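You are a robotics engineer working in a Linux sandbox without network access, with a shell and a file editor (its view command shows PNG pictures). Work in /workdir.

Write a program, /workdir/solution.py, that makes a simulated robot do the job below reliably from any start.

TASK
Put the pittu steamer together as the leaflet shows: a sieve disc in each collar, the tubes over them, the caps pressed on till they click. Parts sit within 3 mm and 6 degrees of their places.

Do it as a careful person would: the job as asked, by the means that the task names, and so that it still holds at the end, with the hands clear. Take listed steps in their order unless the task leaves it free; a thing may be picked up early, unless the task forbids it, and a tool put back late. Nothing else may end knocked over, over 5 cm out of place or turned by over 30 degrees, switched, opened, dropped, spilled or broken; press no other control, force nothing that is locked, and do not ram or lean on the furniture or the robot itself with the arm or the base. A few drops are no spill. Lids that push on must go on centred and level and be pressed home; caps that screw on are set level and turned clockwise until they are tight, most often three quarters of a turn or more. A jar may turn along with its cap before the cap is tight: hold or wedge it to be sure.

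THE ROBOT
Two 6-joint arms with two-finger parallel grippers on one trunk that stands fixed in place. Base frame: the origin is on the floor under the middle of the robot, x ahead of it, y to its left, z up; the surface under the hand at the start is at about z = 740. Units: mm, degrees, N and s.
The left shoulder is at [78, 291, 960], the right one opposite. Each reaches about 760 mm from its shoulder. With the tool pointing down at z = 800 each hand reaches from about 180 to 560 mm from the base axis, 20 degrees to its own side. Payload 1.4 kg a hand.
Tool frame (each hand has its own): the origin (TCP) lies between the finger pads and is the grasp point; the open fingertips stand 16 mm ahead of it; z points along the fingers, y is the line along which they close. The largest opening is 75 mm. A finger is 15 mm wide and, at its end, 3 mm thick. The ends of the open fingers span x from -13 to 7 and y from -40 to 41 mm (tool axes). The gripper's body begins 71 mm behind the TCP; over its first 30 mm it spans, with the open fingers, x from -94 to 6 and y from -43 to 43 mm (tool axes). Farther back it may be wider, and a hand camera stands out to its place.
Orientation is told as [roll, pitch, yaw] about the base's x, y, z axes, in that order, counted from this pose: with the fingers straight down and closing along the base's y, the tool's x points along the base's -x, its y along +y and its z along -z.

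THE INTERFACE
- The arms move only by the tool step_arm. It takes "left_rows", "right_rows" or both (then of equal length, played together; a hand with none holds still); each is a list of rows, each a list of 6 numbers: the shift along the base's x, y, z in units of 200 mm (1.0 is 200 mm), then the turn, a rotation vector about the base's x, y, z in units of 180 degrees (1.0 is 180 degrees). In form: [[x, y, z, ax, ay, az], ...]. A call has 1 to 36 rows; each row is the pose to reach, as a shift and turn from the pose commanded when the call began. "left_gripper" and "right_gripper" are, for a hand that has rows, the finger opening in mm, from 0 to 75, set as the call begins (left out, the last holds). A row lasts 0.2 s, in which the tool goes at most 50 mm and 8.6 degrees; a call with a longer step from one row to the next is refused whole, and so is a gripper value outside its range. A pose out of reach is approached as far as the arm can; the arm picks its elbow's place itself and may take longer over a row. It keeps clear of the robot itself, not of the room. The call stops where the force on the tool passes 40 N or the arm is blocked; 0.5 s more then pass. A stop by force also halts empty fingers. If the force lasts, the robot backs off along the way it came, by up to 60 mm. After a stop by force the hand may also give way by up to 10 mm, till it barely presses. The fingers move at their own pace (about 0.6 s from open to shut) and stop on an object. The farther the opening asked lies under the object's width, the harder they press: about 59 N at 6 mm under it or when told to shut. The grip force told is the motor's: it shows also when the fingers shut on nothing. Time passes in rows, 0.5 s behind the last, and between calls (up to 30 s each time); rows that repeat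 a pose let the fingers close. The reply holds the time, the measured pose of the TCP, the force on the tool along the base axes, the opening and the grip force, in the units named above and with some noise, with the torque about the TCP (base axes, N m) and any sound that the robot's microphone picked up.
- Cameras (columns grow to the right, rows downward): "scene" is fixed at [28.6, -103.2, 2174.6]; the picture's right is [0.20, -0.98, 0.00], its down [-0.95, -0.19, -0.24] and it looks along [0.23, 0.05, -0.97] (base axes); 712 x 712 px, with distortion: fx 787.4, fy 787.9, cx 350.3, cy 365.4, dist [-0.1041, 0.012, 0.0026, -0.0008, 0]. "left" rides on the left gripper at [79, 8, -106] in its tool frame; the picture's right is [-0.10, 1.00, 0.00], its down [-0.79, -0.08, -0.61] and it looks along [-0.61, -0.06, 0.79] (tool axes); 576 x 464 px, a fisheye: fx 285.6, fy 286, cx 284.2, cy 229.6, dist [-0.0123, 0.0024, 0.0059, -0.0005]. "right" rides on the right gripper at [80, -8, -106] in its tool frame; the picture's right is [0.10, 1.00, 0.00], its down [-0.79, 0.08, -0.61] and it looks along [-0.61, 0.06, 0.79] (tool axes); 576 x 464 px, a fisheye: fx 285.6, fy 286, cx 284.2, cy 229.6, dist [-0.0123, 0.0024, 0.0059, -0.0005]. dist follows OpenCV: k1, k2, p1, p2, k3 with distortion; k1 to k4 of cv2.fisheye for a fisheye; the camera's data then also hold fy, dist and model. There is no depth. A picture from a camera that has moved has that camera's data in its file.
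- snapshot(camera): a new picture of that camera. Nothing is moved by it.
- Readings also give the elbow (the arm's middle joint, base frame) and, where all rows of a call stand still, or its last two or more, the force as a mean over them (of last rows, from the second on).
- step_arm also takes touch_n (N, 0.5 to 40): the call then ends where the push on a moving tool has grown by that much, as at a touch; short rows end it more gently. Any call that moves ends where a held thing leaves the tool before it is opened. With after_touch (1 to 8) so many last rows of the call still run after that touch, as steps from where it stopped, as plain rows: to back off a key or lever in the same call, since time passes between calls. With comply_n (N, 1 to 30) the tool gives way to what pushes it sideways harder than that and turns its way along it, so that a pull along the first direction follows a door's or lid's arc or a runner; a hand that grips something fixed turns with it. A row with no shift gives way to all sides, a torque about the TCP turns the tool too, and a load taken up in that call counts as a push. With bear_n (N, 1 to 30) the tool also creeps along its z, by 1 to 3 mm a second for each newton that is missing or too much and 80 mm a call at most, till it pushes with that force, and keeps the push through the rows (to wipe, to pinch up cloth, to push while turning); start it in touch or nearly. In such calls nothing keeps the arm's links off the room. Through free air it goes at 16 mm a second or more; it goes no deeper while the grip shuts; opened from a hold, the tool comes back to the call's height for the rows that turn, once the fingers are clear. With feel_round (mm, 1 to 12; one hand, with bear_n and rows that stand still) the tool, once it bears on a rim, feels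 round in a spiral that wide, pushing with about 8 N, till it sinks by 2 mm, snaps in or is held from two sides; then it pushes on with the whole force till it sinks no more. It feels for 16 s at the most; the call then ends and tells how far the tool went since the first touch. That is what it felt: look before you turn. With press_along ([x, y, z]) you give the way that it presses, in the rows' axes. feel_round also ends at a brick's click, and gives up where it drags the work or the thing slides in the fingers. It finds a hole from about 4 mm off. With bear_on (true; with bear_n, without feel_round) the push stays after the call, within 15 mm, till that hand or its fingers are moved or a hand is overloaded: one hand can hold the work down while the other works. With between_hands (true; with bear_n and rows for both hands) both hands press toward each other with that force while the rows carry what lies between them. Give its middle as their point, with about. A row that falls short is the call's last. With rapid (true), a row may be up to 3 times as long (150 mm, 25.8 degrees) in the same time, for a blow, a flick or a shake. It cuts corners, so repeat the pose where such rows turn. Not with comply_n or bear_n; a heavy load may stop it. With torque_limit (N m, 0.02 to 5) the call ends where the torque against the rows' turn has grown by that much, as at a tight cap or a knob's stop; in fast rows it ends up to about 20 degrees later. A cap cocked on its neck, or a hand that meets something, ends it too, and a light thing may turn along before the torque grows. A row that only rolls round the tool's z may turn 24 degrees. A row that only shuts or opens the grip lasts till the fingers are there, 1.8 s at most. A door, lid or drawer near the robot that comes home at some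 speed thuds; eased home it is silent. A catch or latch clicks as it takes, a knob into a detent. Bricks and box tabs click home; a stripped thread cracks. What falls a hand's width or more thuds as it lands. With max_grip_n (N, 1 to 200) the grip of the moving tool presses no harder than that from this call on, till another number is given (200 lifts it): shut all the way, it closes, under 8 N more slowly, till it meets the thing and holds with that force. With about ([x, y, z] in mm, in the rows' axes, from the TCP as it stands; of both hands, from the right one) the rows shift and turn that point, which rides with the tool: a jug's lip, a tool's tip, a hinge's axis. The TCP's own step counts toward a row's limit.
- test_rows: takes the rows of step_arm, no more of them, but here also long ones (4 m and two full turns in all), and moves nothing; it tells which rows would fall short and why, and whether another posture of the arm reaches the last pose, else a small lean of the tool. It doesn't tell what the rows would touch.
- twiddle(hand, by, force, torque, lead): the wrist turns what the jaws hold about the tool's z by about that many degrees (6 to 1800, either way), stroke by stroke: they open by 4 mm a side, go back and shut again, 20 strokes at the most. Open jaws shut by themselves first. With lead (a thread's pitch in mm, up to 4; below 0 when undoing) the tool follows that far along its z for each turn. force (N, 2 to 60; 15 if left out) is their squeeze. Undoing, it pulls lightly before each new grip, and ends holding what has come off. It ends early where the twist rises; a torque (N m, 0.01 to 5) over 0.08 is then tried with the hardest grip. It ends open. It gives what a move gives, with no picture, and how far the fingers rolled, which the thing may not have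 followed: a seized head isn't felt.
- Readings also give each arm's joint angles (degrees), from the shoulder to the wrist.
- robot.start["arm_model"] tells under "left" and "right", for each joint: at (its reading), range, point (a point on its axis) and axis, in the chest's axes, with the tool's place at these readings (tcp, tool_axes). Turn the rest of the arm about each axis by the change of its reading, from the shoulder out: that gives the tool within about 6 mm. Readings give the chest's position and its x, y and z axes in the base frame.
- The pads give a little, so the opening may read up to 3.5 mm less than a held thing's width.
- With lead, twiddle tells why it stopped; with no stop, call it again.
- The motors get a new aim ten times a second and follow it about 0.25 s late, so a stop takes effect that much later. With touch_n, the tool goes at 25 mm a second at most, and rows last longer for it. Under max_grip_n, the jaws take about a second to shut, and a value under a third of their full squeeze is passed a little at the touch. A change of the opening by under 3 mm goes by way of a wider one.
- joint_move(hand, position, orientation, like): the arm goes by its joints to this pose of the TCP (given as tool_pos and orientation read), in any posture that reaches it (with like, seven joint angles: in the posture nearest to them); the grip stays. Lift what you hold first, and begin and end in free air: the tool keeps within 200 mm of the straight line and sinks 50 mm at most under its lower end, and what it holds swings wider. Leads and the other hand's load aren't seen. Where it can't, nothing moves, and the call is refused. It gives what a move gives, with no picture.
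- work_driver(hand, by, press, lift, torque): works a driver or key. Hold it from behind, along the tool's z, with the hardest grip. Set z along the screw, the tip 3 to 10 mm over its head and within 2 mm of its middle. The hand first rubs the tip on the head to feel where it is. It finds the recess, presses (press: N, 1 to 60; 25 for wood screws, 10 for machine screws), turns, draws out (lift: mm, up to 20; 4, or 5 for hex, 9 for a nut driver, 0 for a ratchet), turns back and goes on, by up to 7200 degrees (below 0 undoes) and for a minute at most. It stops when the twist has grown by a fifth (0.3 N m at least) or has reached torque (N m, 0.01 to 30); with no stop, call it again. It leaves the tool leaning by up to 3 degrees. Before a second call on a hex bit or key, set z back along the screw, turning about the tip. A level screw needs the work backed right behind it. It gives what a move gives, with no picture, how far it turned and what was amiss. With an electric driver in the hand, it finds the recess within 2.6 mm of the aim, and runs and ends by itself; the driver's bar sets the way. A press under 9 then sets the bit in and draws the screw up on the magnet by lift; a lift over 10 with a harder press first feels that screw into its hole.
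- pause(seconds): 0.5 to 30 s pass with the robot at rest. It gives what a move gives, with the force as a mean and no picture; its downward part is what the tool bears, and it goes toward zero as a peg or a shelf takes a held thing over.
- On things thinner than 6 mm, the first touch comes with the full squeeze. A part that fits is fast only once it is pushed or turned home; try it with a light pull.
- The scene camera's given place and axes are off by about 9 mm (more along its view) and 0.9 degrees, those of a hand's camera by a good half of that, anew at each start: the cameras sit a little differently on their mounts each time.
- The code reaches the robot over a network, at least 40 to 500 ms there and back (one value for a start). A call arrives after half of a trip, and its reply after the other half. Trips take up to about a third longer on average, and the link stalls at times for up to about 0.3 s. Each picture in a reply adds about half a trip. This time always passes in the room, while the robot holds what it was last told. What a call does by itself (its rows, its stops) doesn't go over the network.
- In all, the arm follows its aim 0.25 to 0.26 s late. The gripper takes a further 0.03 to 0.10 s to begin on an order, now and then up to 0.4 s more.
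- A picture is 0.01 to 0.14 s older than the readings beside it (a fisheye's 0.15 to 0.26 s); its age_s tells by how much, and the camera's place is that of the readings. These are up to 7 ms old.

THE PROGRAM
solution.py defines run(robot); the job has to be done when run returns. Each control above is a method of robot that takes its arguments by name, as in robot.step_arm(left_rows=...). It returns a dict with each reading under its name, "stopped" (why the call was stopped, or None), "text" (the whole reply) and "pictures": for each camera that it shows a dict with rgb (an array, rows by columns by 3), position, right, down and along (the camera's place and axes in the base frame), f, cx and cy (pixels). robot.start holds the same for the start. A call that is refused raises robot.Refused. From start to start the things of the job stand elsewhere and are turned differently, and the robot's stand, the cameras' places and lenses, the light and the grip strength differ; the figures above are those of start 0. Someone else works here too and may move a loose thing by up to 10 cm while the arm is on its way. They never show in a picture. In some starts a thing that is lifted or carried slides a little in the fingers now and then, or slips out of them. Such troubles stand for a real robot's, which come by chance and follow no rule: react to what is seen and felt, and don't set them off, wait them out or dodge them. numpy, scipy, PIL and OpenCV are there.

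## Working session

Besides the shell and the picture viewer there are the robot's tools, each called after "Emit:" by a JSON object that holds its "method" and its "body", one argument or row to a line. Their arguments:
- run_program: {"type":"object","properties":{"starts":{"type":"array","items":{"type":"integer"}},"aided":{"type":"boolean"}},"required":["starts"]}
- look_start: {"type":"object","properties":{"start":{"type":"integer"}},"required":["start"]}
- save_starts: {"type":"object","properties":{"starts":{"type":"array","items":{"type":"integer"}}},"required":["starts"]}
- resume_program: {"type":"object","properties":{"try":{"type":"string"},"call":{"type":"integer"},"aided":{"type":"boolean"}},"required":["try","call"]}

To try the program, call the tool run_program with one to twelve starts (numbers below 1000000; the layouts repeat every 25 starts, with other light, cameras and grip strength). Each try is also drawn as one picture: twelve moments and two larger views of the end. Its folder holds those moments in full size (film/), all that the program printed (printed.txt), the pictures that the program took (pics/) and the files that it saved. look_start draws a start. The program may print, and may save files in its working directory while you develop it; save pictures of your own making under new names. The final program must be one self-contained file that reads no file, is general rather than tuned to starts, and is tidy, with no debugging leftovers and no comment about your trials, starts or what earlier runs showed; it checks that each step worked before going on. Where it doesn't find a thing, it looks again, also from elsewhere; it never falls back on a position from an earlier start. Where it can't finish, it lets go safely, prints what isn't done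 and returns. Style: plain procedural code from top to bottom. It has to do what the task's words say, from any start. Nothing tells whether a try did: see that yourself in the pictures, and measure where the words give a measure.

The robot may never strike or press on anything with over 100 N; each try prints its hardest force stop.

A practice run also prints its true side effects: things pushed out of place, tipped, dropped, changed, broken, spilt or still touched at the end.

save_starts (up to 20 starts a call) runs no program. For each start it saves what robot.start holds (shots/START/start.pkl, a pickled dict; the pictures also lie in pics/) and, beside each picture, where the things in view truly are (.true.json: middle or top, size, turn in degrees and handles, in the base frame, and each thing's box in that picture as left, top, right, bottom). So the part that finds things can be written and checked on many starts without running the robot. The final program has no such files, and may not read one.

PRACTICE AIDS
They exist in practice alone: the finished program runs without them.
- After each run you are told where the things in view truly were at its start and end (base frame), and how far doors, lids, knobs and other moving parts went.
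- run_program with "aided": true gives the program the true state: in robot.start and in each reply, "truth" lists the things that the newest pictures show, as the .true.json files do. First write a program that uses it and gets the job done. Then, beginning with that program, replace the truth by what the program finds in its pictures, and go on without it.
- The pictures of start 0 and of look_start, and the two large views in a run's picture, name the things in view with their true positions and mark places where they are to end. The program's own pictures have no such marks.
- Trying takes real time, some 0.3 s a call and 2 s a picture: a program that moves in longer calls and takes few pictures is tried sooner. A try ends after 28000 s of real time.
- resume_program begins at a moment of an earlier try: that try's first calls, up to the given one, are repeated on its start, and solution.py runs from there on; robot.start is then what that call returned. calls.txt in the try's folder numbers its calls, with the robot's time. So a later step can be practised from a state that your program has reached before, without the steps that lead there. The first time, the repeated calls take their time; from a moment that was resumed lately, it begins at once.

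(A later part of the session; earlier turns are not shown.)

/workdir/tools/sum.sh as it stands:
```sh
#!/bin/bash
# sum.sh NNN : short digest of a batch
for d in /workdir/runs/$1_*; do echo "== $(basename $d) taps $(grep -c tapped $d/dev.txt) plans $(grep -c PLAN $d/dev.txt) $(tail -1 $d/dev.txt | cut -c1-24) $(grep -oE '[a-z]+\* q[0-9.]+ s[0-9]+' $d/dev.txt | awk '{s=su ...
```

Emit:
{"method": "run_program", "body": {
  "starts": [612,613,614,615,616,617,618,619,620,621,622,623]
}}

```text
start 612: the program ran to its end; ended at 684 s after 272 calls; force stops 0; side effects: none; picture: runs/024_start612/film.png
truly, at the start (base frame, mm): steamer pot middle [465.0, -68.0, 781.0], turned -66.0 degrees; three-collar lid middle [484.0, 231.0, 753.0], turned -107.0 degrees; sieve disc middle [278.0, -33.0, 751.0], turned 111.0 degrees; steaming tube middle [544.0, -272.0, 802.0], turned 89.0 degrees; sieve disc middle [304.0, 156.0, 751.0], turned 125.0 degrees; steaming tube middle [606.0, -371.0, 802.0], turned -112.0 degrees; sieve disc middle [405.0, 402.0, 751.0], turned -55.0 degrees; steaming tube middle [345.0, -432.0, 802.0], turned -41.0 degrees; tube cap middle [476.0, -438.0, 755.0], turned -18.0 degrees; tube cap middle [276.0, -135.0, 755.0], turned 125.0 degrees; tube cap middle [389.0, -303.0, 755.0], turned 12.0 degrees; stove wick middle [310.0, -674.0, 774.0], turned -90.0 degrees; stove wick middle [350.0, -674.0, 774.0], turned -90.0 degrees; wide pierced sleeve middle [445.0, -595.0, 778.0], turned -90.0 degrees; stove wick middle [310.0, -710.0, 774.0], turned -90.0 degrees; stove wick middle [350.0, -710.0, 774.0], turned -90.0 degrees
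truly, at the end (base frame, mm): steamer pot middle [465.0, -68.0, 781.0], turned -66.0 degrees; three-collar lid middle [465.0, -68.0, 827.0], turned -162.0 degrees; sieve disc middle [500.0, -29.0, 846.0], turned 72.0 degrees; steaming tube middle [481.0, -118.0, 887.0], turned 149.0 degrees; sieve disc middle [481.0, -118.0, 846.0], turned 87.0 degrees; steaming tube middle [415.0, -57.0, 887.0], turned -70.0 degrees; sieve disc middle [415.0, -58.0, 846.0], turned -117.0 degrees; steaming tube middle [500.0, -30.0, 887.0], turned 15.0 degrees; tube cap middle [500.0, -30.0, 953.0], turned 32.0 degrees; tube cap middle [415.0, -57.0, 953.0], turned 102.0 degrees; tube cap middle [481.0, -118.0, 953.0], turned 36.0 degrees; wide pierced sleeve middle [445.0, -595.0, 778.0], turned -90.0 degrees; stove wick middle [310.0, -674.0, 774.0], turned -90.0 degrees; stove wick middle [350.0, -674.0, 774.0], turned -90.0 degrees
The steamer is put together.

start 613: the program ran to its end; ended at 663 s after 269 calls; force stops 0; side effects: none; picture: runs/024_start613/film.png
truly, at the start (base frame, mm): steamer pot middle [422.0, -32.0, 781.0], turned 76.0 degrees; three-collar lid middle [566.0, 280.0, 753.0], turned -14.0 degrees; sieve disc middle [629.0, -1.0, 751.0], turned -12.0 degrees; steaming tube middle [505.0, -237.0, 802.0], turned 174.0 degrees; sieve disc middle [406.0, 342.0, 751.0], turned 52.0 degrees; steaming tube middle [617.0, -390.0, 802.0], turned 72.0 degrees; sieve disc middle [377.0, 163.0, 751.0], turned 45.0 degrees; steaming tube middle [402.0, -310.0, 802.0], turned -105.0 degrees; tube cap middle [594.0, -86.0, 755.0], turned 45.0 degrees; tube cap middle [608.0, -288.0, 755.0], turned -158.0 degrees; tube cap middle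 [442.0, -404.0, 755.0], turned -26.0 degrees; stove wick middle [360.0, -674.0, 774.0], turned -90.0 degrees; stove wick middle [400.0, -674.0, 774.0], turned -90.0 degrees; wide pierced sleeve middle [495.0, -595.0, 778.0], turned -90.0 degrees; stove wick middle [360.0, -710.0, 774.0], turned -90.0 degrees; stove wick middle [400.0, -710.0, 774.0], turned -90.0 degrees
truly, at the end (base frame, mm): steamer pot middle [422.0, -32.0, 781.0], turned 76.0 degrees; three-collar lid middle [422.0, -32.0, 827.0], turned -43.0 degrees; sieve disc middle [372.0, -21.0, 846.0], turned -30.0 degrees; steaming tube middle [437.0, -82.0, 887.0], turned -125.0 degrees; sieve disc middle [438.0, -82.0, 846.0], turned 0.0 degrees; steaming tube middle [371.0, -20.0, 887.0], turned 123.0 degrees; sieve disc middle [457.0, 6.0, 846.0], turned 32.0 degrees; steaming tube middle [457.0, 6.0, 887.0], turned -66.0 degrees; tube cap middle [371.0, -20.0, 953.0], turned 45.0 degrees; tube cap middle [437.0, -82.0, 953.0], turned -129.0 degrees; tube cap middle [457.0, 6.0, 953.0], turned 27.0 degrees; wide pierced sleeve middle [495.0, -595.0, 778.0], turned -90.0 degrees; stove wick middle [360.0, -674.0, 774.0], turned -90.0 degrees
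The steamer is put together.

start 614: the program ran to its end; ended at 860 s after 332 calls; force stops 0; side effects: none; picture: runs/024_start614/film.png
truly, at the start (base frame, mm): steamer pot middle [629.0, 14.0, 781.0], turned -96.0 degrees; three-collar lid middle [652.0, 247.0, 753.0], turned -2.0 degrees; sieve disc middle [437.0, -281.0, 751.0], turned 172.0 degrees; steaming tube middle [639.0, -260.0, 802.0], turned 57.0 degrees; sieve disc middle [494.0, 213.0, 751.0], turned -169.0 degrees; steaming tube middle [775.0, -295.0, 802.0], turned -36.0 degrees; sieve disc middle [473.0, 299.0, 751.0], turned -146.0 degrees; steaming tube middle [528.0, -322.0, 802.0], turned 173.0 degrees; tube cap middle [447.0, -20.0, 755.0], turned 19.0 degrees; tube cap middle [488.0, -171.0, 755.0], turned -41.0 degrees; tube cap middle [435.0, -363.0, 755.0], turned -158.0 degrees; stove wick middle [460.0, -624.0, 774.0], turned -90.0 degrees; stove wick middle [460.0, -660.0, 774.0], turned -90.0 degrees; stove wick middle [500.0, -624.0, 774.0], turned -90.0 degrees; stove wick middle [460.0, -696.0, 774.0], turned -90.0 degrees; stove wick middle [500.0, -660.0, 774.0], turned -90.0 degrees
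truly, at the end (base frame, mm): steamer pot middle [480.0, -33.0, 781.0], turned -89.0 degrees; three-collar lid middle [481.0, -33.0, 827.0], turned -39.0 degrees; sieve disc middle [500.0, -81.0, 846.0], turned -165.0 degrees; steaming tube middle [500.0, -81.0, 887.0], turned 99.0 degrees; sieve disc middle [514.0, 8.0, 846.0], turned 170.0 degrees; steaming tube middle [429.0, -26.0, 887.0], turned 0.0 degrees; sieve disc middle [429.0, -25.0, 846.0], turned 172.0 degrees; steaming tube middle [513.0, 8.0, 887.0], turned -150.0 degrees; tube cap middle [500.0, -81.0, 953.0], turned 9.0 degrees; tube cap middle [513.0, 8.0, 953.0], turned -88.0 degrees; tube cap middle [429.0, -26.0, 953.0], turned -105.0 degrees; stove wick middle [460.0, -624.0, 774.0], turned -90.0 degrees
The steamer is put together.

start 615: the program ran to its end; ended at 938 s after 348 calls; force stops 0; side effects: none; picture: runs/024_start615/film.png
truly, at the start (base frame, mm): steamer pot middle [541.0, 59.0, 781.0], turned -7.0 degrees; three-collar lid middle [575.0, 404.0, 753.0], turned -180.0 degrees; sieve disc middle [468.0, 221.0, 751.0], turned 48.0 degrees; steaming tube middle [614.0, -133.0, 802.0], turned -98.0 degrees; sieve disc middle [403.0, 449.0, 751.0], turned -58.0 degrees; steaming tube middle [551.0, -234.0, 802.0], turned 22.0 degrees; sieve disc middle [350.0, 197.0, 751.0], turned -60.0 degrees; steaming tube middle [510.0, -124.0, 802.0], turned 101.0 degrees; tube cap middle [334.0, -14.0, 755.0], turned 1.0 degrees; tube cap middle [352.0, -114.0, 755.0], turned 33.0 degrees; tube cap middle [435.0, -237.0, 755.0], turned -120.0 degrees; stove wick middle [360.0, -574.0, 774.0], turned -90.0 degrees; stove wick middle [400.0, -574.0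, 774.0], turned -90.0 degrees; stove wick middle [360.0, -610.0, 774.0], turned -90.0 degrees; wide pierced sleeve middle [495.0, -495.0, 778.0], turned -90.0 degrees; stove wick middle [400.0, -610.0, 774.0], turned -90.0 degrees
truly, at the end (base frame, mm): steamer pot middle [401.0, 21.0, 781.0], turned -17.0 degrees; three-collar lid middle [401.0, 20.0, 827.0], turned 141.0 degrees; steaming tube middle [368.0, -21.0, 887.0], turned -72.0 degrees; steaming tube middle [452.0, 11.0, 887.0], turned 53.0 degrees; steaming tube middle [382.0, 69.0, 887.0], turned 124.0 degrees; tube cap middle [382.0, 69.0, 953.0], turned 6.0 degrees; tube cap middle [368.0, -21.0, 953.0], turned 22.0 degrees; tube cap middle [452.0, 11.0, 953.0], turned -91.0 degrees; stove wick middle [360.0, -574.0, 774.0], turned -90.0 degrees; stove wick middle [400.0, -574.0, 774.0], turned -90.0 degrees; wide pierced sleeve middle [495.0, -495.0, 778.0], turned -90.0 degrees; stove wick middle [360.0, -610.0, 774.0], turned -90.0 degrees; stove wick middle [400.0, -610.0, 774.0], turned -90.0 degrees; wick block middle [380.0, -610.0, 753.0], turned -90.0 degrees; stove wick middle [360.0, -646.0, 774.0], turned -90.0 degrees; stove wick middle [400.0, -646.0, 774.0], turned -90.0 degrees
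The steamer is put together.

start 616: the program ran to its end; ended at 824 s after 302 calls; force stops 0; side effects: none; picture: runs/024_start616/film.png
truly, at the start (base frame, mm): steamer pot middle [502.0, -120.0, 781.0], turned 8.0 degrees; three-collar lid middle [533.0, 116.0, 753.0], turned -2.0 degrees; sieve disc middle [372.0, 273.0, 751.0], turned -13.0 degrees; steaming tube middle [360.0, -475.0, 802.0], turned -113.0 degrees; sieve disc middle [343.0, 63.0, 751.0], turned 150.0 degrees; steaming tube middle [535.0, -534.0, 802.0], turned -140.0 degrees; sieve disc middle [356.0, -48.0, 751.0], turned -98.0 degrees; steaming tube middle [307.0, -136.0, 802.0], turned 3.0 degrees; tube cap middle [551.0, -296.0, 755.0], turned -124.0 degrees; tube cap middle [341.0, -354.0, 755.0], turned -13.0 degrees; tube cap middle [258.0, -462.0, 755.0], turned 66.0 degrees
truly, at the end (base frame, mm): steamer pot middle [425.0, -51.0, 781.0], turned 23.0 degrees; three-collar lid middle [425.0, -51.0, 827.0], turned -45.0 degrees; sieve disc middle [461.0, -15.0, 846.0], turned -46.0 degrees; steaming tube middle [461.0, -15.0, 887.0], turned -47.0 degrees; sieve disc middle [375.0, -38.0, 846.0], turned 143.0 degrees; steaming tube middle [375.0, -38.0, 887.0], turned -71.0 degrees; sieve disc middle [438.0, -101.0, 846.0], turned -71.0 degrees; steaming tube middle [438.0, -102.0, 887.0], turned 34.0 degrees; tube cap middle [461.0, -15.0, 953.0], turned -89.0 degrees; tube cap middle [438.0, -102.0, 953.0], turned 26.0 degrees; tube cap middle [375.0, -38.0, 953.0], turned -174.0 degrees
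The steamer is put together.

start 617: the program ran to its end; ended at 715 s after 288 calls; force stops 0; side effects: none; picture: runs/024_start617/film.png
truly, at the start (base frame, mm): steamer pot middle [489.0, -82.0, 781.0], turned -96.0 degrees; three-collar lid middle [577.0, 195.0, 753.0], turned -89.0 degrees; sieve disc middle [442.0, 216.0, 751.0], turned 108.0 degrees; steaming tube middle [515.0, -396.0, 802.0], turned -168.0 degrees; sieve disc middle [334.0, 237.0, 751.0], turned -62.0 degrees; steaming tube middle [650.0, -394.0, 802.0], turned -74.0 degrees; sieve disc middle [429.0, 313.0, 751.0], turned -17.0 degrees; steaming tube middle [321.0, -250.0, 802.0], turned 154.0 degrees; tube cap middle [420.0, -305.0, 755.0], turned 85.0 degrees; tube cap middle [527.0, -309.0, 755.0], turned 178.0 degrees; tube cap middle [406.0, -418.0, 755.0], turned -70.0 degrees; stove wick middle [360.0, -724.0, 774.0], turned -90.0 degrees; stove wick middle [400.0, -724.0, 774.0], turned -90.0 degrees; wide pierced sleeve middle [495.0, -645.0, 778.0], turned -90.0 degrees; stove wick middle [360.0, -760.0, 774.0], turned -90.0 degrees; stove wick middle [400.0, -760.0, 774.0], turned -90.0 degrees
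truly, at the end (base frame, mm): steamer pot middle [398.0, -71.0, 781.0], turned -87.0 degrees; three-collar lid middle [397.0, -71.0, 827.0], turned -108.0 degrees; sieve disc middle [359.0, -106.0, 846.0], turned 66.0 degrees; steaming tube middle [386.0, -21.0, 887.0], turned -116.0 degrees; sieve disc middle [386.0, -20.0, 846.0], turned -94.0 degrees; steaming tube middle [359.0, -106.0, 887.0], turned -32.0 degrees; sieve disc middle [447.0, -88.0, 846.0], turned -64.0 degrees; steaming tube middle [446.0, -87.0, 887.0], turned 171.0 degrees; tube cap middle [446.0, -87.0, 953.0], turned 114.0 degrees; tube cap middle [359.0, -106.0, 953.0], turned -148.0 degrees; tube cap middle [386.0, -21.0, 953.0], turned -11.0 degrees
The steamer is put together.

start 618: the program ran to its end; ended at 815 s after 325 calls; force stops 0; side effects: none; picture: runs/024_start618/film.png
truly, at the start (base frame, mm): steamer pot middle [625.0, -85.0, 781.0], turned 89.0 degrees; three-collar lid middle [581.0, 196.0, 753.0], turned -81.0 degrees; sieve disc middle [396.0, -296.0, 751.0], turned 91.0 degrees; steaming tube middle [520.0, -283.0, 802.0], turned -157.0 degrees; sieve disc middle [398.0, 316.0, 751.0], turned -88.0 degrees; steaming tube middle [762.0, -379.0, 802.0], turned 0.0 degrees; sieve disc middle [486.0, 10.0, 751.0], turned -91.0 degrees; steaming tube middle [577.0, -473.0, 802.0], turned 173.0 degrees; tube cap middle [463.0, -88.0, 755.0], turned -111.0 degrees; tube cap middle [371.0, -84.0, 755.0], turned -73.0 degrees; tube cap middle [471.0, -424.0, 755.0], turned 122.0 degrees; stove wick middle [410.0, -724.0, 774.0], turned -90.0 degrees; stove wick middle [450.0, -724.0, 774.0], turned -90.0 degrees; stove wick middle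 [410.0, -760.0, 774.0], turned -90.0 degrees; stove wick middle [450.0, -760.0, 774.0], turned -90.0 degrees; wick block middle [430.0, -760.0, 753.0], turned -90.0 degrees
truly, at the end (base frame, mm): steamer pot middle [441.0, 54.0, 781.0], turned 102.0 degrees; three-collar lid middle [441.0, 54.0, 827.0], turned -153.0 degrees; steaming tube middle [470.0, 97.0, 887.0], turned -118.0 degrees; steaming tube middle [389.0, 56.0, 887.0], turned 10.0 degrees; steaming tube middle [464.0, 7.0, 887.0], turned -111.0 degrees; tube cap middle [464.0, 7.0, 953.0], turned -101.0 degrees; tube cap middle [470.0, 97.0, 953.0], turned -88.0 degrees; tube cap middle [389.0, 56.0, 953.0], turned -174.0 degrees
The steamer is put together.

start 619: the program ran to its end; ended at 884 s after 319 calls; force stops 0; side effects: none; picture: runs/024_start619/film.png
truly, at the start (base frame, mm): steamer pot middle [553.0, -151.0, 781.0], turned 168.0 degrees; three-collar lid middle [539.0, 113.0, 753.0], turned -76.0 degrees; sieve disc middle [388.0, 22.0, 751.0], turned 171.0 degrees; steaming tube middle [642.0, -312.0, 802.0], turned -85.0 degrees; sieve disc middle [353.0, -99.0, 751.0], turned -96.0 degrees; steaming tube middle [679.0, -428.0, 802.0], turned 166.0 degrees; sieve disc middle [358.0, 203.0, 751.0], turned 9.0 degrees; steaming tube middle [549.0, -455.0, 802.0], turned -113.0 degrees; tube cap middle [331.0, -217.0, 755.0], turned 108.0 degrees; tube cap middle [486.0, -323.0, 755.0], turned 115.0 degrees; tube cap middle [371.0, -524.0, 755.0], turned 44.0 degrees; stove wick middle [360.0, -774.0, 774.0], turned -90.0 degrees; stove wick middle [400.0, -774.0, 774.0], turned -90.0 degrees; wide pierced sleeve middle [495.0, -695.0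, 778.0], turned -90.0 degrees; stove wick middle [360.0, -810.0, 774.0], turned -90.0 degrees; stove wick middle [400.0, -810.0, 774.0], turned -90.0 degrees
truly, at the end (base frame, mm): steamer pot middle [426.0, -105.0, 781.0], turned 179.0 degrees; three-collar lid middle [426.0, -106.0, 827.0], turned -128.0 degrees; sieve disc middle [434.0, -55.0, 846.0], turned -171.0 degrees; steaming tube middle [466.0, -138.0, 887.0], turned 3.0 degrees; sieve disc middle [467.0, -138.0, 846.0], turned -109.0 degrees; steaming tube middle [378.0, -125.0, 887.0], turned -173.0 degrees; sieve disc middle [379.0, -125.0, 846.0], turned -26.0 degrees; steaming tube middle [433.0, -54.0, 887.0], turned -63.0 degrees; tube cap middle [378.0, -125.0, 953.0], turned 81.0 degrees; tube cap middle [433.0, -54.0, 953.0], turned 151.0 degrees; tube cap middle [466.0, -138.0, 953.0], turned 101.0 degrees
The steamer is put together.

start 620: the program ran to its end; ended at 1604 s after 443 calls; force stops 0; side effects: pittu tube1 on the floor; picture: runs/024_start620/film.png
truly, at the start (base frame, mm): steamer pot middle [597.0, 69.0, 781.0], turned 96.0 degrees; three-collar lid middle [561.0, 331.0, 753.0], turned -81.0 degrees; sieve disc middle [436.0, -5.0, 751.0], turned -96.0 degrees; steaming tube middle [656.0, -209.0, 802.0], turned -15.0 degrees; sieve disc middle [381.0, 376.0, 751.0], turned 81.0 degrees; steaming tube middle [594.0, -99.0, 802.0], turned 0.0 degrees; sieve disc middle [391.0, 107.0, 751.0], turned -1.0 degrees; steaming tube middle [469.0, -336.0, 802.0], turned -93.0 degrees; tube cap middle [591.0, -361.0, 755.0], turned 156.0 degrees; tube cap middle [534.0, -219.0, 755.0], turned -41.0 degrees; tube cap middle [421.0, -198.0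, 755.0], turned 177.0 degrees; stove wick middle [410.0, -574.0, 774.0], turned -90.0 degrees; stove wick middle [410.0, -610.0, 774.0], turned -90.0 degrees; stove wick middle [450.0, -574.0, 774.0], turned -90.0 degrees; stove wick middle [410.0, -646.0, 774.0], turned -90.0 degrees; stove wick middle [450.0, -610.0, 774.0], turned -90.0 degrees
truly, at the end (base frame, mm): steamer pot middle [437.0, -32.0, 781.0], turned 96.0 degrees; three-collar lid middle [438.0, -33.0, 827.0], turned -102.0 degrees; steaming tube middle [414.0, -543.0, 802.0], turned -56.0 degrees; sieve disc middle [421.0, 16.0, 846.0], turned 30.0 degrees; sieve disc middle [489.0, -43.0, 846.0], turned 19.0 degrees; steaming tube middle [472.0, -323.0, 802.0], turned 18.0 degrees; tube cap middle [591.0, -361.0, 755.0], turned 156.0 degrees; tube cap middle [534.0, -219.0, 755.0], turned -41.0 degrees; tube cap middle [421.0, -198.0, 755.0], turned 177.0 degrees; stove wick middle [456.0, -593.0, 774.0], turned -78.0 degrees; wide pierced sleeve middle [545.0, -495.0, 778.0], turned -90.0 degrees; stove wick middle [456.0, -628.0, 774.0], turned -81.0 degrees; stove wick middle [496.0, -597.0, 774.0], turned -80.0 degrees
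Not in place: disc, tube, tube, tube, cap, cap, cap

start 621: the program ran to its end; ended at 1085 s after 308 calls; force stops 0; side effects: pittu tube1 on the floor; picture: runs/024_start621/film.png
truly, at the start (base frame, mm): steamer pot middle [555.0, 62.0, 781.0], turned -91.0 degrees; three-collar lid middle [555.0, 328.0, 753.0], turned -85.0 degrees; sieve disc middle [323.0, 342.0, 751.0], turned 3.0 degrees; steaming tube middle [609.0, -202.0, 802.0], turned 135.0 degrees; sieve disc middle [347.0, -5.0, 751.0], turned 153.0 degrees; steaming tube middle [754.0, -251.0, 802.0], turned -173.0 degrees; sieve disc middle [406.0, 361.0, 751.0], turned 152.0 degrees; steaming tube middle [473.0, -230.0, 802.0], turned 93.0 degrees; tube cap middle [364.0, -168.0, 755.0], turned -41.0 degrees; tube cap middle [369.0, 193.0, 755.0], turned 49.0 degrees; tube cap middle [549.0, -88.0, 755.0], turned 79.0 degrees; stove wick middle [360.0, -574.0, 774.0], turned -90.0 degrees; stove wick middle [400.0, -574.0, 774.0], turned -90.0 degrees; stove wick middle [360.0, -610.0, 774.0], turned -90.0 degrees; wide pierced sleeve middle [495.0, -495.0, 778.0], turned -90.0 degrees; stove wick middle [400.0, -610.0, 774.0], turned -90.0 degrees
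truly, at the end (base frame, mm): steamer pot middle [397.0, 1.0, 781.0], turned -105.0 degrees; three-collar lid middle [397.0, 0.0, 827.0], turned -98.0 degrees; sieve disc middle [377.0, 49.0, 846.0], turned -41.0 degrees; steaming tube middle [378.0, 49.0, 887.0], turned 180.0 degrees; sieve disc middle [449.0, -7.0, 846.0], turned 144.0 degrees; sieve disc middle [365.0, -40.0, 846.0], turned 94.0 degrees; steaming tube middle [449.0, -7.0, 887.0], turned 120.0 degrees; tube cap middle [364.0, -168.0, 755.0], turned -41.0 degrees; tube cap middle [369.0, 193.0, 755.0], turned 49.0 degrees; tube cap middle [549.0, -88.0, 755.0], turned 79.0 degrees; stove wick middle [360.0, -574.0, 774.0], turned -90.0 degrees; stove wick middle [400.0, -574.0, 774.0], turned -90.0 degrees; wide pierced sleeve middle [495.0, -495.0, 778.0], turned -90.0 degrees; stove wick middle [360.0, -610.0, 774.0], turned -90.0 degrees; stove wick middle [400.0, -610.0, 774.0], turned -90.0 degrees; wick block middle [380.0, -610.0, 753.0], turned -90.0 degrees
Not in place: tube, cap, cap, cap

start 622: the program ran to its end; ended at 834 s after 326 calls; force stops 0; side effects: none; picture: runs/024_start622/film.png
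truly, at the start (base frame, mm): steamer pot middle [571.0, -41.0, 781.0], turned 95.0 degrees; three-collar lid middle [583.0, 260.0, 753.0], turned 88.0 degrees; sieve disc middle [425.0, 80.0, 751.0], turned -94.0 degrees; steaming tube middle [636.0, -256.0, 802.0], turned -34.0 degrees; sieve disc middle [384.0, -24.0, 751.0], turned 2.0 degrees; steaming tube middle [808.0, -376.0, 802.0], turned -115.0 degrees; sieve disc middle [404.0, 332.0, 751.0], turned -45.0 degrees; steaming tube middle [534.0, -271.0, 802.0], turned -18.0 degrees; tube cap middle [407.0, -176.0, 755.0], turned -156.0 degrees; tube cap middle [580.0, -372.0, 755.0], turned -105.0 degrees; tube cap middle [396.0, -313.0, 755.0], turned -15.0 degrees; stove wick middle [410.0, -674.0, 774.0], turned -90.0 degrees; stove wick middle [450.0, -674.0, 774.0], turned -90.0 degrees; stove wick middle [410.0, -710.0, 774.0], turned -90.0 degrees; stove wick middle [450.0, -710.0, 774.0], turned -90.0 degrees; wide pierced sleeve middle [545.0, -595.0, 778.0], turned -90.0 degrees
truly, at the end (base frame, mm): steamer pot middle [473.0, -39.0, 781.0], turned 117.0 degrees; three-collar lid middle [472.0, -40.0, 827.0], turned 84.0 degrees; sieve disc middle [495.0, -88.0, 846.0], turned -64.0 degrees; steaming tube middle [494.0, -88.0, 887.0], turned 24.0 degrees; sieve disc middle [420.0, -36.0, 846.0], turned 66.0 degrees; steaming tube middle [420.0, -35.0, 887.0], turned -33.0 degrees; sieve disc middle [504.0, 2.0, 846.0], turned -83.0 degrees; steaming tube middle [502.0, 2.0, 887.0], turned 13.0 degrees; tube cap middle [502.0, 2.0, 953.0], turned -141.0 degrees; tube cap middle [494.0, -88.0, 953.0], turned -71.0 degrees; tube cap middle [420.0, -35.0, 953.0], turned 24.0 degrees
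The steamer is put together.

start 623: the program ran to its end; ended at 786 s after 290 calls; force stops 0; side effects: none; picture: runs/024_start623/film.png
truly, at the start (base frame, mm): steamer pot middle [515.0, 67.0, 781.0], turned -91.0 degrees; three-collar lid middle [513.0, 324.0, 753.0], turned 166.0 degrees; sieve disc middle [321.0, -9.0, 751.0], turned 117.0 degrees; steaming tube middle [523.0, -129.0, 802.0], turned -42.0 degrees; sieve disc middle [329.0, 360.0, 751.0], turned -38.0 degrees; steaming tube middle [620.0, -220.0, 802.0], turned -82.0 degrees; sieve disc middle [304.0, 187.0, 751.0], turned 158.0 degrees; steaming tube middle [323.0, -399.0, 802.0], turned 159.0 degrees; tube cap middle [409.0, -122.0, 755.0], turned 172.0 degrees; tube cap middle [391.0, -252.0, 755.0], turned 83.0 degrees; tube cap middle [572.0, -343.0, 755.0], turned -25.0 degrees; stove wick middle [310.0, -574.0, 774.0], turned -90.0 degrees; stove wick middle [350.0, -574.0, 774.0], turned -90.0 degrees; stove wick middle [310.0, -610.0, 774.0], turned -90.0 degrees; wide pierced sleeve middle [445.0, -495.0, 778.0], turned -90.0 degrees; stove wick middle [350.0, -610.0, 774.0], turned -90.0 degrees
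truly, at the end (base frame, mm): steamer pot middle [448.0, 23.0, 781.0], turned -103.0 degrees; three-collar lid middle [448.0, 22.0, 827.0], turned 144.0 degrees; sieve disc middle [418.0, -20.0, 846.0], turned 106.0 degrees; steaming tube middle [428.0, 69.0, 887.0], turned -17.0 degrees; sieve disc middle [427.0, 70.0, 846.0], turned -102.0 degrees; steaming tube middle [500.0, 17.0, 887.0], turned -55.0 degrees; sieve disc middle [500.0, 17.0, 846.0], turned 130.0 degrees; steaming tube middle [417.0, -20.0, 887.0], turned -83.0 degrees; tube cap middle [417.0, -20.0, 953.0], turned -176.0 degrees; tube cap middle [428.0, 69.0, 953.0], turned 120.0 degrees; tube cap middle [500.0, 17.0, 953.0], turned 15.0 degrees; stove wick middle [310.0, -574.0, 774.0], turned -90.0 degrees; wide pierced sleeve middle [445.0, -495.0, 778.0], turned -90.0 degrees; stove wick middle [350.0, -574.0, 774.0], turned -90.0 degrees; stove wick middle [310.0, -610.0, 774.0], turned -90.0 degrees; stove wick middle [350.0, -610.0, 774.0], turned -90.0 degrees
The steamer is put together.
```

```bash
cd /workdir; tools/sum.sh 024 24
```

```text
== 024_start612 taps 10 plans 10 [272 684] cpu 99.3832214 
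== 024_start613 taps 10 plans 10 [269 663] cpu 89.8825612 
== 024_start614 taps 10 plans 13 [332 859] cpu 121.986858 
[119 305]   GIVENUP cap [ 434.76 -363.08  739.99]
== 024_start615 taps 10 plans 16 [348 937] cpu 121.794738 
[29 84] FAILED cap
[78 219] STOPPED stopped in row 10 (left hand): the held thing left the tool; the commanded pose is now the measured one t: 219.0
[79 220]   LOST from the hand lid 0.0
[79 220] FAILED lid
[87 248] STOPPED stopped in row 11 (left hand): the held thing left the tool; the commanded pose is now the measured one t: 247.8
[88 249]   LOST from the hand lid 0.1
[88 249] FAILED lid
[96 276] STOPPED stopped in row 10 (left hand): the held thing left the tool; the commanded pose is now the measured one t: 275.7
[97 277]   LOST from the hand lid 0.0
[97 277] FAILED lid
== 024_start616 taps 10 plans 12 [302 824] cpu 106.092299 
== 024_start617 taps 10 plans 11 [288 715] cpu 91.1000053 
== 024_start618 taps 10 plans 14 [325 814] cpu 115.001570 
[52 129]   GIVENUP pot [623.47 -90.08 740.  ]
[52 129] FAILED pot
== 024_start619 taps 10 plans 12 [319 883] cpu 110.327172 pot*s138 
== 024_start620 taps 3 plans 18 [443 1569] cpu 4081.8629 
[101 260] FAILED disc
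[155 391]   GIVENUP disc [ 427.75 -564.46  740.  ]
[175 455] hunted disc 0.32084156756116344 [ 428.43 -540.92  749.82] 127.13913976339252 177.322824180806
[194 529] FAILED tube
[196 535]   GIVENUP tube [ 412.08 -552.88  740.  ]
[216 622] hunted disc 0.42289394047326817 [ 399.6  -533.43  764.74] 102.83187798066216 -77.7316605498576
[216 622] hunted tube 0.6071951419532033 [ 378.91 -459.98  769.16] 88.98125393098259 104.4225358435178
[223 668]   look r tube* MISSED q0.16 s0 t88.2
[238 721] FAILED disc
[260 800] hunted disc 0.4714990990368348 [ 418.95 -562.6   749.85] 129.403743863074 -121.87415923743457
[267 848] FAILED disc
[283 891] FAILED disc
[293 925] FAILED disc
[316 1002] hunted disc 0.3439878000275571 [729.19  68.42 755.33] 130.1668817140007 -176.4857368052334
[337 1087] FAILED tube
[339 1093]   GIVENUP tube [ 432.14 -567.8   740.  ]
[359 1180] hunted tube 0.17549551318597592 [785.24 327.63 775.53] 91.14095287273392 -83.65819739835861
[399 1348] hunted tube 0.12719651852850733 [ 530.4  -617.43  769.34] 94.59246390339811 -171.09420112467456
[399 1348] PLAN none
[420 1460] hunted tube 0.1318416216867893 [792.34 289.96 781.51] 86.12848916116413 84.11294626824004
[420 1460] PLAN none
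[441 1569] hunted tube 0.09352837427515505 [448.6  583.26 764.04] 90.13677368829909 178.92310854167016
[441 1569] PLAN none
[442 1569] PLAN none
== 024_start621 taps 6 plans 14 [308 1054] cpu 2801.3377 
[140 396]   GIVENUP disc [322.85 342.33 739.99]
[140 396] FAILED disc
[221 648] STOPPED stopped in row 11 (right hand): the held thing left the tool; the commanded pose is now the measured one t: 648.
[222 649]   LOST from the hand tube 0.0
[222 649] FAILED tube
[244 729] hunted tube 0.14232599338200597 [822.6  304.19 768.01] 89.57155203877505 -95.58230950224706
[244 729] PLAN none
[265 838] hunted tube 0.17503954961518708 [766.75 266.9  776.33] 94.28016079701004 -94.24963143984124
[265 838] PLAN none
[286 943] hunted tube 0.17807022044353638 [784.14 298.93 765.49] 94.87793269469773 -88.79272969479854
[286 943] PLAN none
[307 1054] hunted tube 0.10287620986836951 [ 723.39 -560.35  767.31] 97.69072457214845 -170.19119123379417
[307 1054] PLAN none
== 024_start622 taps 11 plans 14 [326 834] cpu 116.777333 lid*s140 
[87 224]   GIVENUP disc [ 469.81 -430.08  740.  ]
[87 224] FAILED disc
== 024_start623 taps 10 plans 11 [290 786] cpu 112.776787 
```

```bash
cd /workdir; grep -vE "route|settle|sieve|hole|  line|look . $|^left_|^right_|^ri" runs/024_start621/dev.txt | sed -n '/PLAN tube/,$p' | cut -c1-170 | grep -v glide | head -70; echo; grep -vE "route|settle|sieve|hole|  line|look . $|^left_|^right_|^ri|glide" runs/024_start620/dev.txt | sed -n '/PLAN/,$p' | cut -c1-170 | head -150
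```

```text
[164 465] PLAN tube [ 472. -231.] -> [448.  -7. 825.] right lean 18 yaw 37 cost 9 3
[166 473]   look r tube q0.76 s1
[168 479]   look r tube q0.79 s1
[171 486]   gripped 59.3 [ 0.97  0.37 -0.08 -0.01 -0.36  0.07]
[173 489]   look r tube* q0.67 s1 t0.2
[175 497]   look r tube* q0.79 s1 t0.1 | lid q0.66 s2
[175 497]   sits disc [ 0.13 -0.04  0.52 -0.59 -0.64  0.  ]
[177 503]   look r tube* q0.79 s2 t0.4 | lid q0.69 s1
[178 508]   tapped [0. 0.] [-1.12 -0.85  4.81]
[180 513]   pushed 5 [-0.88  0.27  0.28] False
[184 521]   look r lid q0.90 s2
[184 521]   sits tube [-0.31 -0.28  1.4   0.15 -0.27  0.  ]
[187 532] PLAN tube [ 608. -203.] -> [378.  49. 825.] right lean 26 yaw 48 cost 24 13
[189 542]   look r tube q0.75 s3
[191 548]   look r tube q0.72 s2
[192 551]   gripped 59.3 [-0.75 -0.67  0.43  0.04  0.04  0.17]
[194 554]   look r tube* q0.80 s0 t0.7
[196 564]   look r tube* q0.81 s1 t1.1 | lid q0.81 s3
[196 564]   sits disc [-0.45  0.76  0.28 -0.11  0.13  0.  ]
[198 569]   look r tube* q0.85 s6 t0.6 | lid q0.71 s5
[203 583]   tapped [0. 0.] [-0.45 -0.55  8.11]
[205 588]   pushed 5 [-0.37  1.51 -0.54] False
[209 596]   look r lid q0.89 s1
[209 596]   sits tube [ 0.13  0.35  0.94  0.47 -0.35 -0.  ]
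[211 605] PLAN tube [ 755. -253.] -> [ 490. -230.  740.] right lean 60 yaw -11 cost 60 15
[213 620]   look r tube q0.63 s1
[215 627]   look r tube q0.65 s14
[217 631]   gripped 53.4 [-0.15 -0.23  0.71  0.09 -0.02 -0.11]
[219 635]   look r tube* q0.74 s3 t2.1
[221 648] STOPPED stopped in row 11 (right hand): the held thing left the tool; the commanded pose is now the measured one t: 648.3

[222 649]   LOST from the hand tube 0.0
[222 649] FAILED tube
[244 729] hunted tube 0.14232599338200597 [822.6  304.19 768.01] 89.57155203877505 -95.58230950224706
[244 729] PLAN none
[265 838] hunted tube 0.17503954961518708 [766.75 266.9  776.33] 94.28016079701004 -94.24963143984124
[265 838] PLAN none
[286 943] hunted tube 0.17807022044353638 [784.14 298.93 765.49] 94.87793269469773 -88.79272969479854
[286 943] PLAN none
[307 1054] hunted tube 0.10287620986836951 [ 723.39 -560.35  767.31] 97.69072457214845 -170.19119123379417
[307 1054] PLAN none
[308 1054] cpu 2801.337731354

[27 66] PLAN disc [437. -11.] -> [ 410. -550.  740.] right lean 18 yaw -36 cost 21 6
[29 76]   look r disc q0.90 s1
[31 80]   look r disc q0.90 s1
[32 83]   gripped 10.7 [-1.09  0.25 -0.02  0.11  0.11  0.09]
[34 86]   look r disc* q0.90 s1 t0.4
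[37 100]   look r disc* q0.90 s1 t0.4
[40 109]   pushed 5 [ 3.38 -3.33 25.71] False
[41 110]   pushed 9 [ 2.79 -3.39 25.33] False
[45 116]   look r disc q0.33 s19
[47 124] PLAN pot [598.  63.] -> [438. -38. 740.] left lean 33 yaw -42 cost 11 4
[49 134]   look l pot q0.88 s9 | disc MISSED q-0.02 s0
[51 139]   look l pot q0.84 s3 | disc MISSED q-0.07 s0
[52 141]   gripped 4.2 [-2.34  0.61 -0.38 -0.09  0.64  0.14]
[54 144]   look l pot* q0.85 s2 t2.9 | disc MISSED q0.01 s0
[56 150]   look l pot* q0.80 s1 t0.4 | disc MISSED q0.15 s0
[59 158]   pushed 5 [-0.78  1.7   0.01] False
[63 165]   look l pot q0.91 s2 | disc MISSED q0.07 s0
[65 173] PLAN lid [563. 326.] -> [437. -38. 814.] left lean 26 yaw -42 cost 8 2
[67 181]   look l lid q0.82 s2
[69 185]   look l lid q0.81 s5
[70 187]   gripped 48.4 [ 0.44 -1.15 -0.04 -0.04 -0.45 -0.3 ]
[72 190]   look l lid* q0.78 s0 t0.5
[74 197]   look l lid* q0.69 s1 t0.6 | pot q0.84 s1 | disc MISSED q0.11 s0
[76 200]   look l lid* q0.74 s0 t0.4 | pot ? | disc MISSED q0.09 s0
[80 210]   tapped [0. 0.] [-0.44  0.69  3.03]
[82 214]   pushed 5 [ 0.65 -0.08  1.11] False
[86 220]   look l pot ? | disc MISSED q0.02 s0
[86 220]   sits lid [ 0.41 -0.22 -0.14 -0.11 -0.2  -0.03]
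[89 229] PLAN disc [ 421. -557.] -> [489. -49. 835.] right lean 18 yaw 30 cost 7 1
[91 238]   look r disc q0.32 s60
[93 243]   look r disc q0.43 s7
[99 256]   gripped 0.0 [ 2.9  -5.32 18.72 -1.47 -0.61 -0.34]
[101 260] FAILED disc
[103 267]   look s disc MISSED q-0.00 s7
[103 267] PLAN disc [392. 102.] -> [489. -49. 835.] right lean 18 yaw 30 cost 13 1
[106 279]   look r disc q0.90 s2
[108 283]   look r disc q0.90 s1
[112 291]   gripped 10.3 [ 0.64 -1.34 -1.25 -0.36  0.2  -0.03]
[114 294]   look r disc* q0.90 s1 t0.8
[116 300]   look r disc* q0.90 s0 t0.6 | lid q0.89 s4
[118 304]   look r disc* q0.90 s0 t0.3 | lid q0.86 s8
[121 312]   tapped [0. 0.] [-0.19 -0.71  0.12]
[123 316]   pushed 5 [ 0.32 -0.2  -0.68] False
[127 322]   look r lid q0.89 s2
[127 322]   sits disc [-0.16  0.64  0.78  0.2  -0.18 -0.01]
[129 330]   look s disc MISSED q-0.00 s7
[129 330] PLAN disc [382. 371.] -> [422.  11. 835.] left lean 18 yaw -39 cost 7 1
[131 337]   look l disc q0.90 s3
[133 341]   look l disc q0.90 s4
[135 345]   gripped 10.2 [ 1.2   0.67 -0.22 -0.19  0.05 -0.27]
[137 348]   look l disc* q0.90 s0 t0.4
[139 356]   look l disc* q0.90 s0 t0.7 | lid q0.86 s4 | disc MISSED q0.17 s7
[141 360]   look l disc* q0.90 s1 t0.5 | lid q0.83 s11 | disc MISSED q0.15 s7
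[147 373]   tapped [0. 0.] [-0.83  0.06  0.11]
[149 377]   pushed 5 [-0.97 -0.16  0.07] False
[153 382]   look l lid q0.83 s4 | disc MISSED q0.13 s7
[153 382]   sits disc [-1.06  0.8   0.94  0.26  0.01 -0.  ]
[155 391]   GIVENUP disc [ 427.75 -564.46  740.  ]
[175 455] hunted disc 0.32084156756116344 [ 428.43 -540.92  749.82] 127.13913976339252 177.322824180806
[175 455] PLAN tube [ 469. -342.] -> [ 410. -550.  740.] right lean 18 yaw -56 cost 18 4
[177 490]   look r tube q0.76 s1
[179 495]   look r tube q0.75 s0
[182 500]   gripped 59.7 [ 0.08 -0.12 -1.68  0.37 -0.08  0.09]
[184 503]   look r tube* q0.82 s0 t0.5
[186 511]   look r tube* q0.77 s0 t0.5
[189 520]   pushed 5 [ 1.84 -2.85 24.11] False
[190 522]   pushed 9 [ 1.14 -2.76 23.61] False
[194 529]   look r tube MISSED q0.13 s0
[194 529] FAILED tube
[196 535]   GIVENUP tube [ 412.08 -552.88  740.  ]
[216 622] hunted disc 0.42289394047326817 [ 399.6  -533.43  764.74] 102.83187798066216 -77.7316605498576
[216 622] hunted tube 0.6071951419532033 [ 378.91 -459.98  769.16] 88.98125393098259 104.4225358435178
[216 622] PLAN tube [ 394. -521.] -> [ 470. -330.  740.] right lean -50 yaw 116 cost 80 43
[218 658]   look r tube q0.34 s0
[220 663]   look r tube MISSED q0.03 s0
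[221 665]   gripped 59.1 [ 0.53  0.02  0.59 -0.03 -0.15  0.01]
[223 668]   look r tube* MISSED q0.16 s0 t88.2
[226 683]   look r tube* q0.95 s0 t0.4 | disc MISSED q0.01 s3
[229 692]   pushed 5 [ 1.11 -0.77  1.66] False
[233 699]   look r tube q0.60 s1 | disc MISSED q-0.01 s3
[236 709]   look s disc MISSED q-0.01 s3
[236 709] PLAN disc [ 399. -522.] -> [ 450. -430.  740.] right lean 100 yaw -3 cost 70 26
[238 721]   look r disc q0.52 s271
[238 721] FAILED disc
[260 800] hunted disc 0.4714990990368348 [ 418.95 -562.6   749.85] 129.403743863074 -121.87415923743457
[260 800] PLAN disc [ 423. -555.] -> [ 450. -430.  740.] right lean 100 yaw -3 cost 102 26
[263 839]   look r disc q0.48 s0
[265 843]   gripped 62.0 [  4.48 -12.58  40.99   1.88  -5.42  -1.97]
[267 848] FAILED disc
[270 858] PLAN disc [ 423. -555.] -> [ 450. -430.  740.] right lean 110 yaw 12 cost 118 51
[273 872]   look r disc q0.66 s2
[275 875]   look r disc q0.69 s5
[281 887]   gripped 6.9 [16.57 -9.98 29.03 -1.94 -5.22 -0.03]
[283 891] FAILED disc
[286 900] PLAN disc [ 423. -554.] -> [ 450. -430.  740.] right lean 100 yaw -3 cost 127 26
[289 915]   look r disc q0.46 s12
[291 920]   gripped 61.7 [12.41 -7.14 41.74  2.23 -7.15 -1.48]
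[293 925] FAILED disc
[316 1002] hunted disc 0.3439878000275571 [729.19  68.42 755.33] 130.1668817140007 -176.4857368052334
[316 1002] PLAN tube [ 594. -106.] -> [ 410. -550.  740.] right lean 26 yaw -36 cost 27 2
[318 1040]   look r tube q0.77 s2
[320 1045]   look r tube q0.74 s7
[324 1053]   gripped 58.5 [ 0.61 -1.38 -2.17 -0.05  0.18 -0.08]
[326 1056]   look r tube* q0.77 s0 t0.4
[329 1069]   look r tube* q0.70 s0 t0.5
[332 1078]   pushed 5 [ 22.15 -17.49  22.56] False
[333 1080]   pushed 9 [ 21.57 -17.71  22.38] False
[337 1087]   look r tube MISSED q0.11 s0
[337 1087] FAILED tube
[339 1093]   GIVENUP tube [ 432.14 -567.8   740.  ]
[359 1180] hunted tube 0.17549551318597592 [785.24 327.63 775.53] 91.14095287273392 -83.65819739835861
[359 1180] PLAN tube [ 656. -216.] -> [ 410. -550.  740.] right lean 39 yaw -36 cost 30 6
[361 1217]   look r tube q0.79 s4
[363 1223]   look r tube q0.67 s2
[365 1226]   gripped 59.3 [ 0.5   0.57 -0.2  -0.18 -0.43 -0.07]
[367 1229]   look r tube* q0.74 s1 t0.7
[370 1242]   look r tube* q0.66 s5 t0.4
[373 1250]   pushed 5 [ 2.31 -0.62 -0.68] False
[377 1258]   look r tube q0.79 s1
[381 1274]   look l tube MISSED q0.29 s1
[399 1348] hunted tube 0.12719651852850733 [ 530.4  -617.43  769.34] 94.59246390339811 -171.09420112467456
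[399 1348] PLAN none
[409 1414]   look l tube MISSED q0.30 s1
[420 1460] hunted tube 0.1318416216867893 [792.34 289.96 781.51] 86.12848916116413 84.11294626824004
[420 1460] PLAN none
[430 1523]   look l tube MISSED q0.30 s0
[441 1569] hunted tube 0.09352837427515505 [448.6  583.26 764.04] 90.13677368829909 178.92310854167016
[441 1569] PLAN none
[442 1569] PLAN none
[443 1569] cpu 4081.862939038
```

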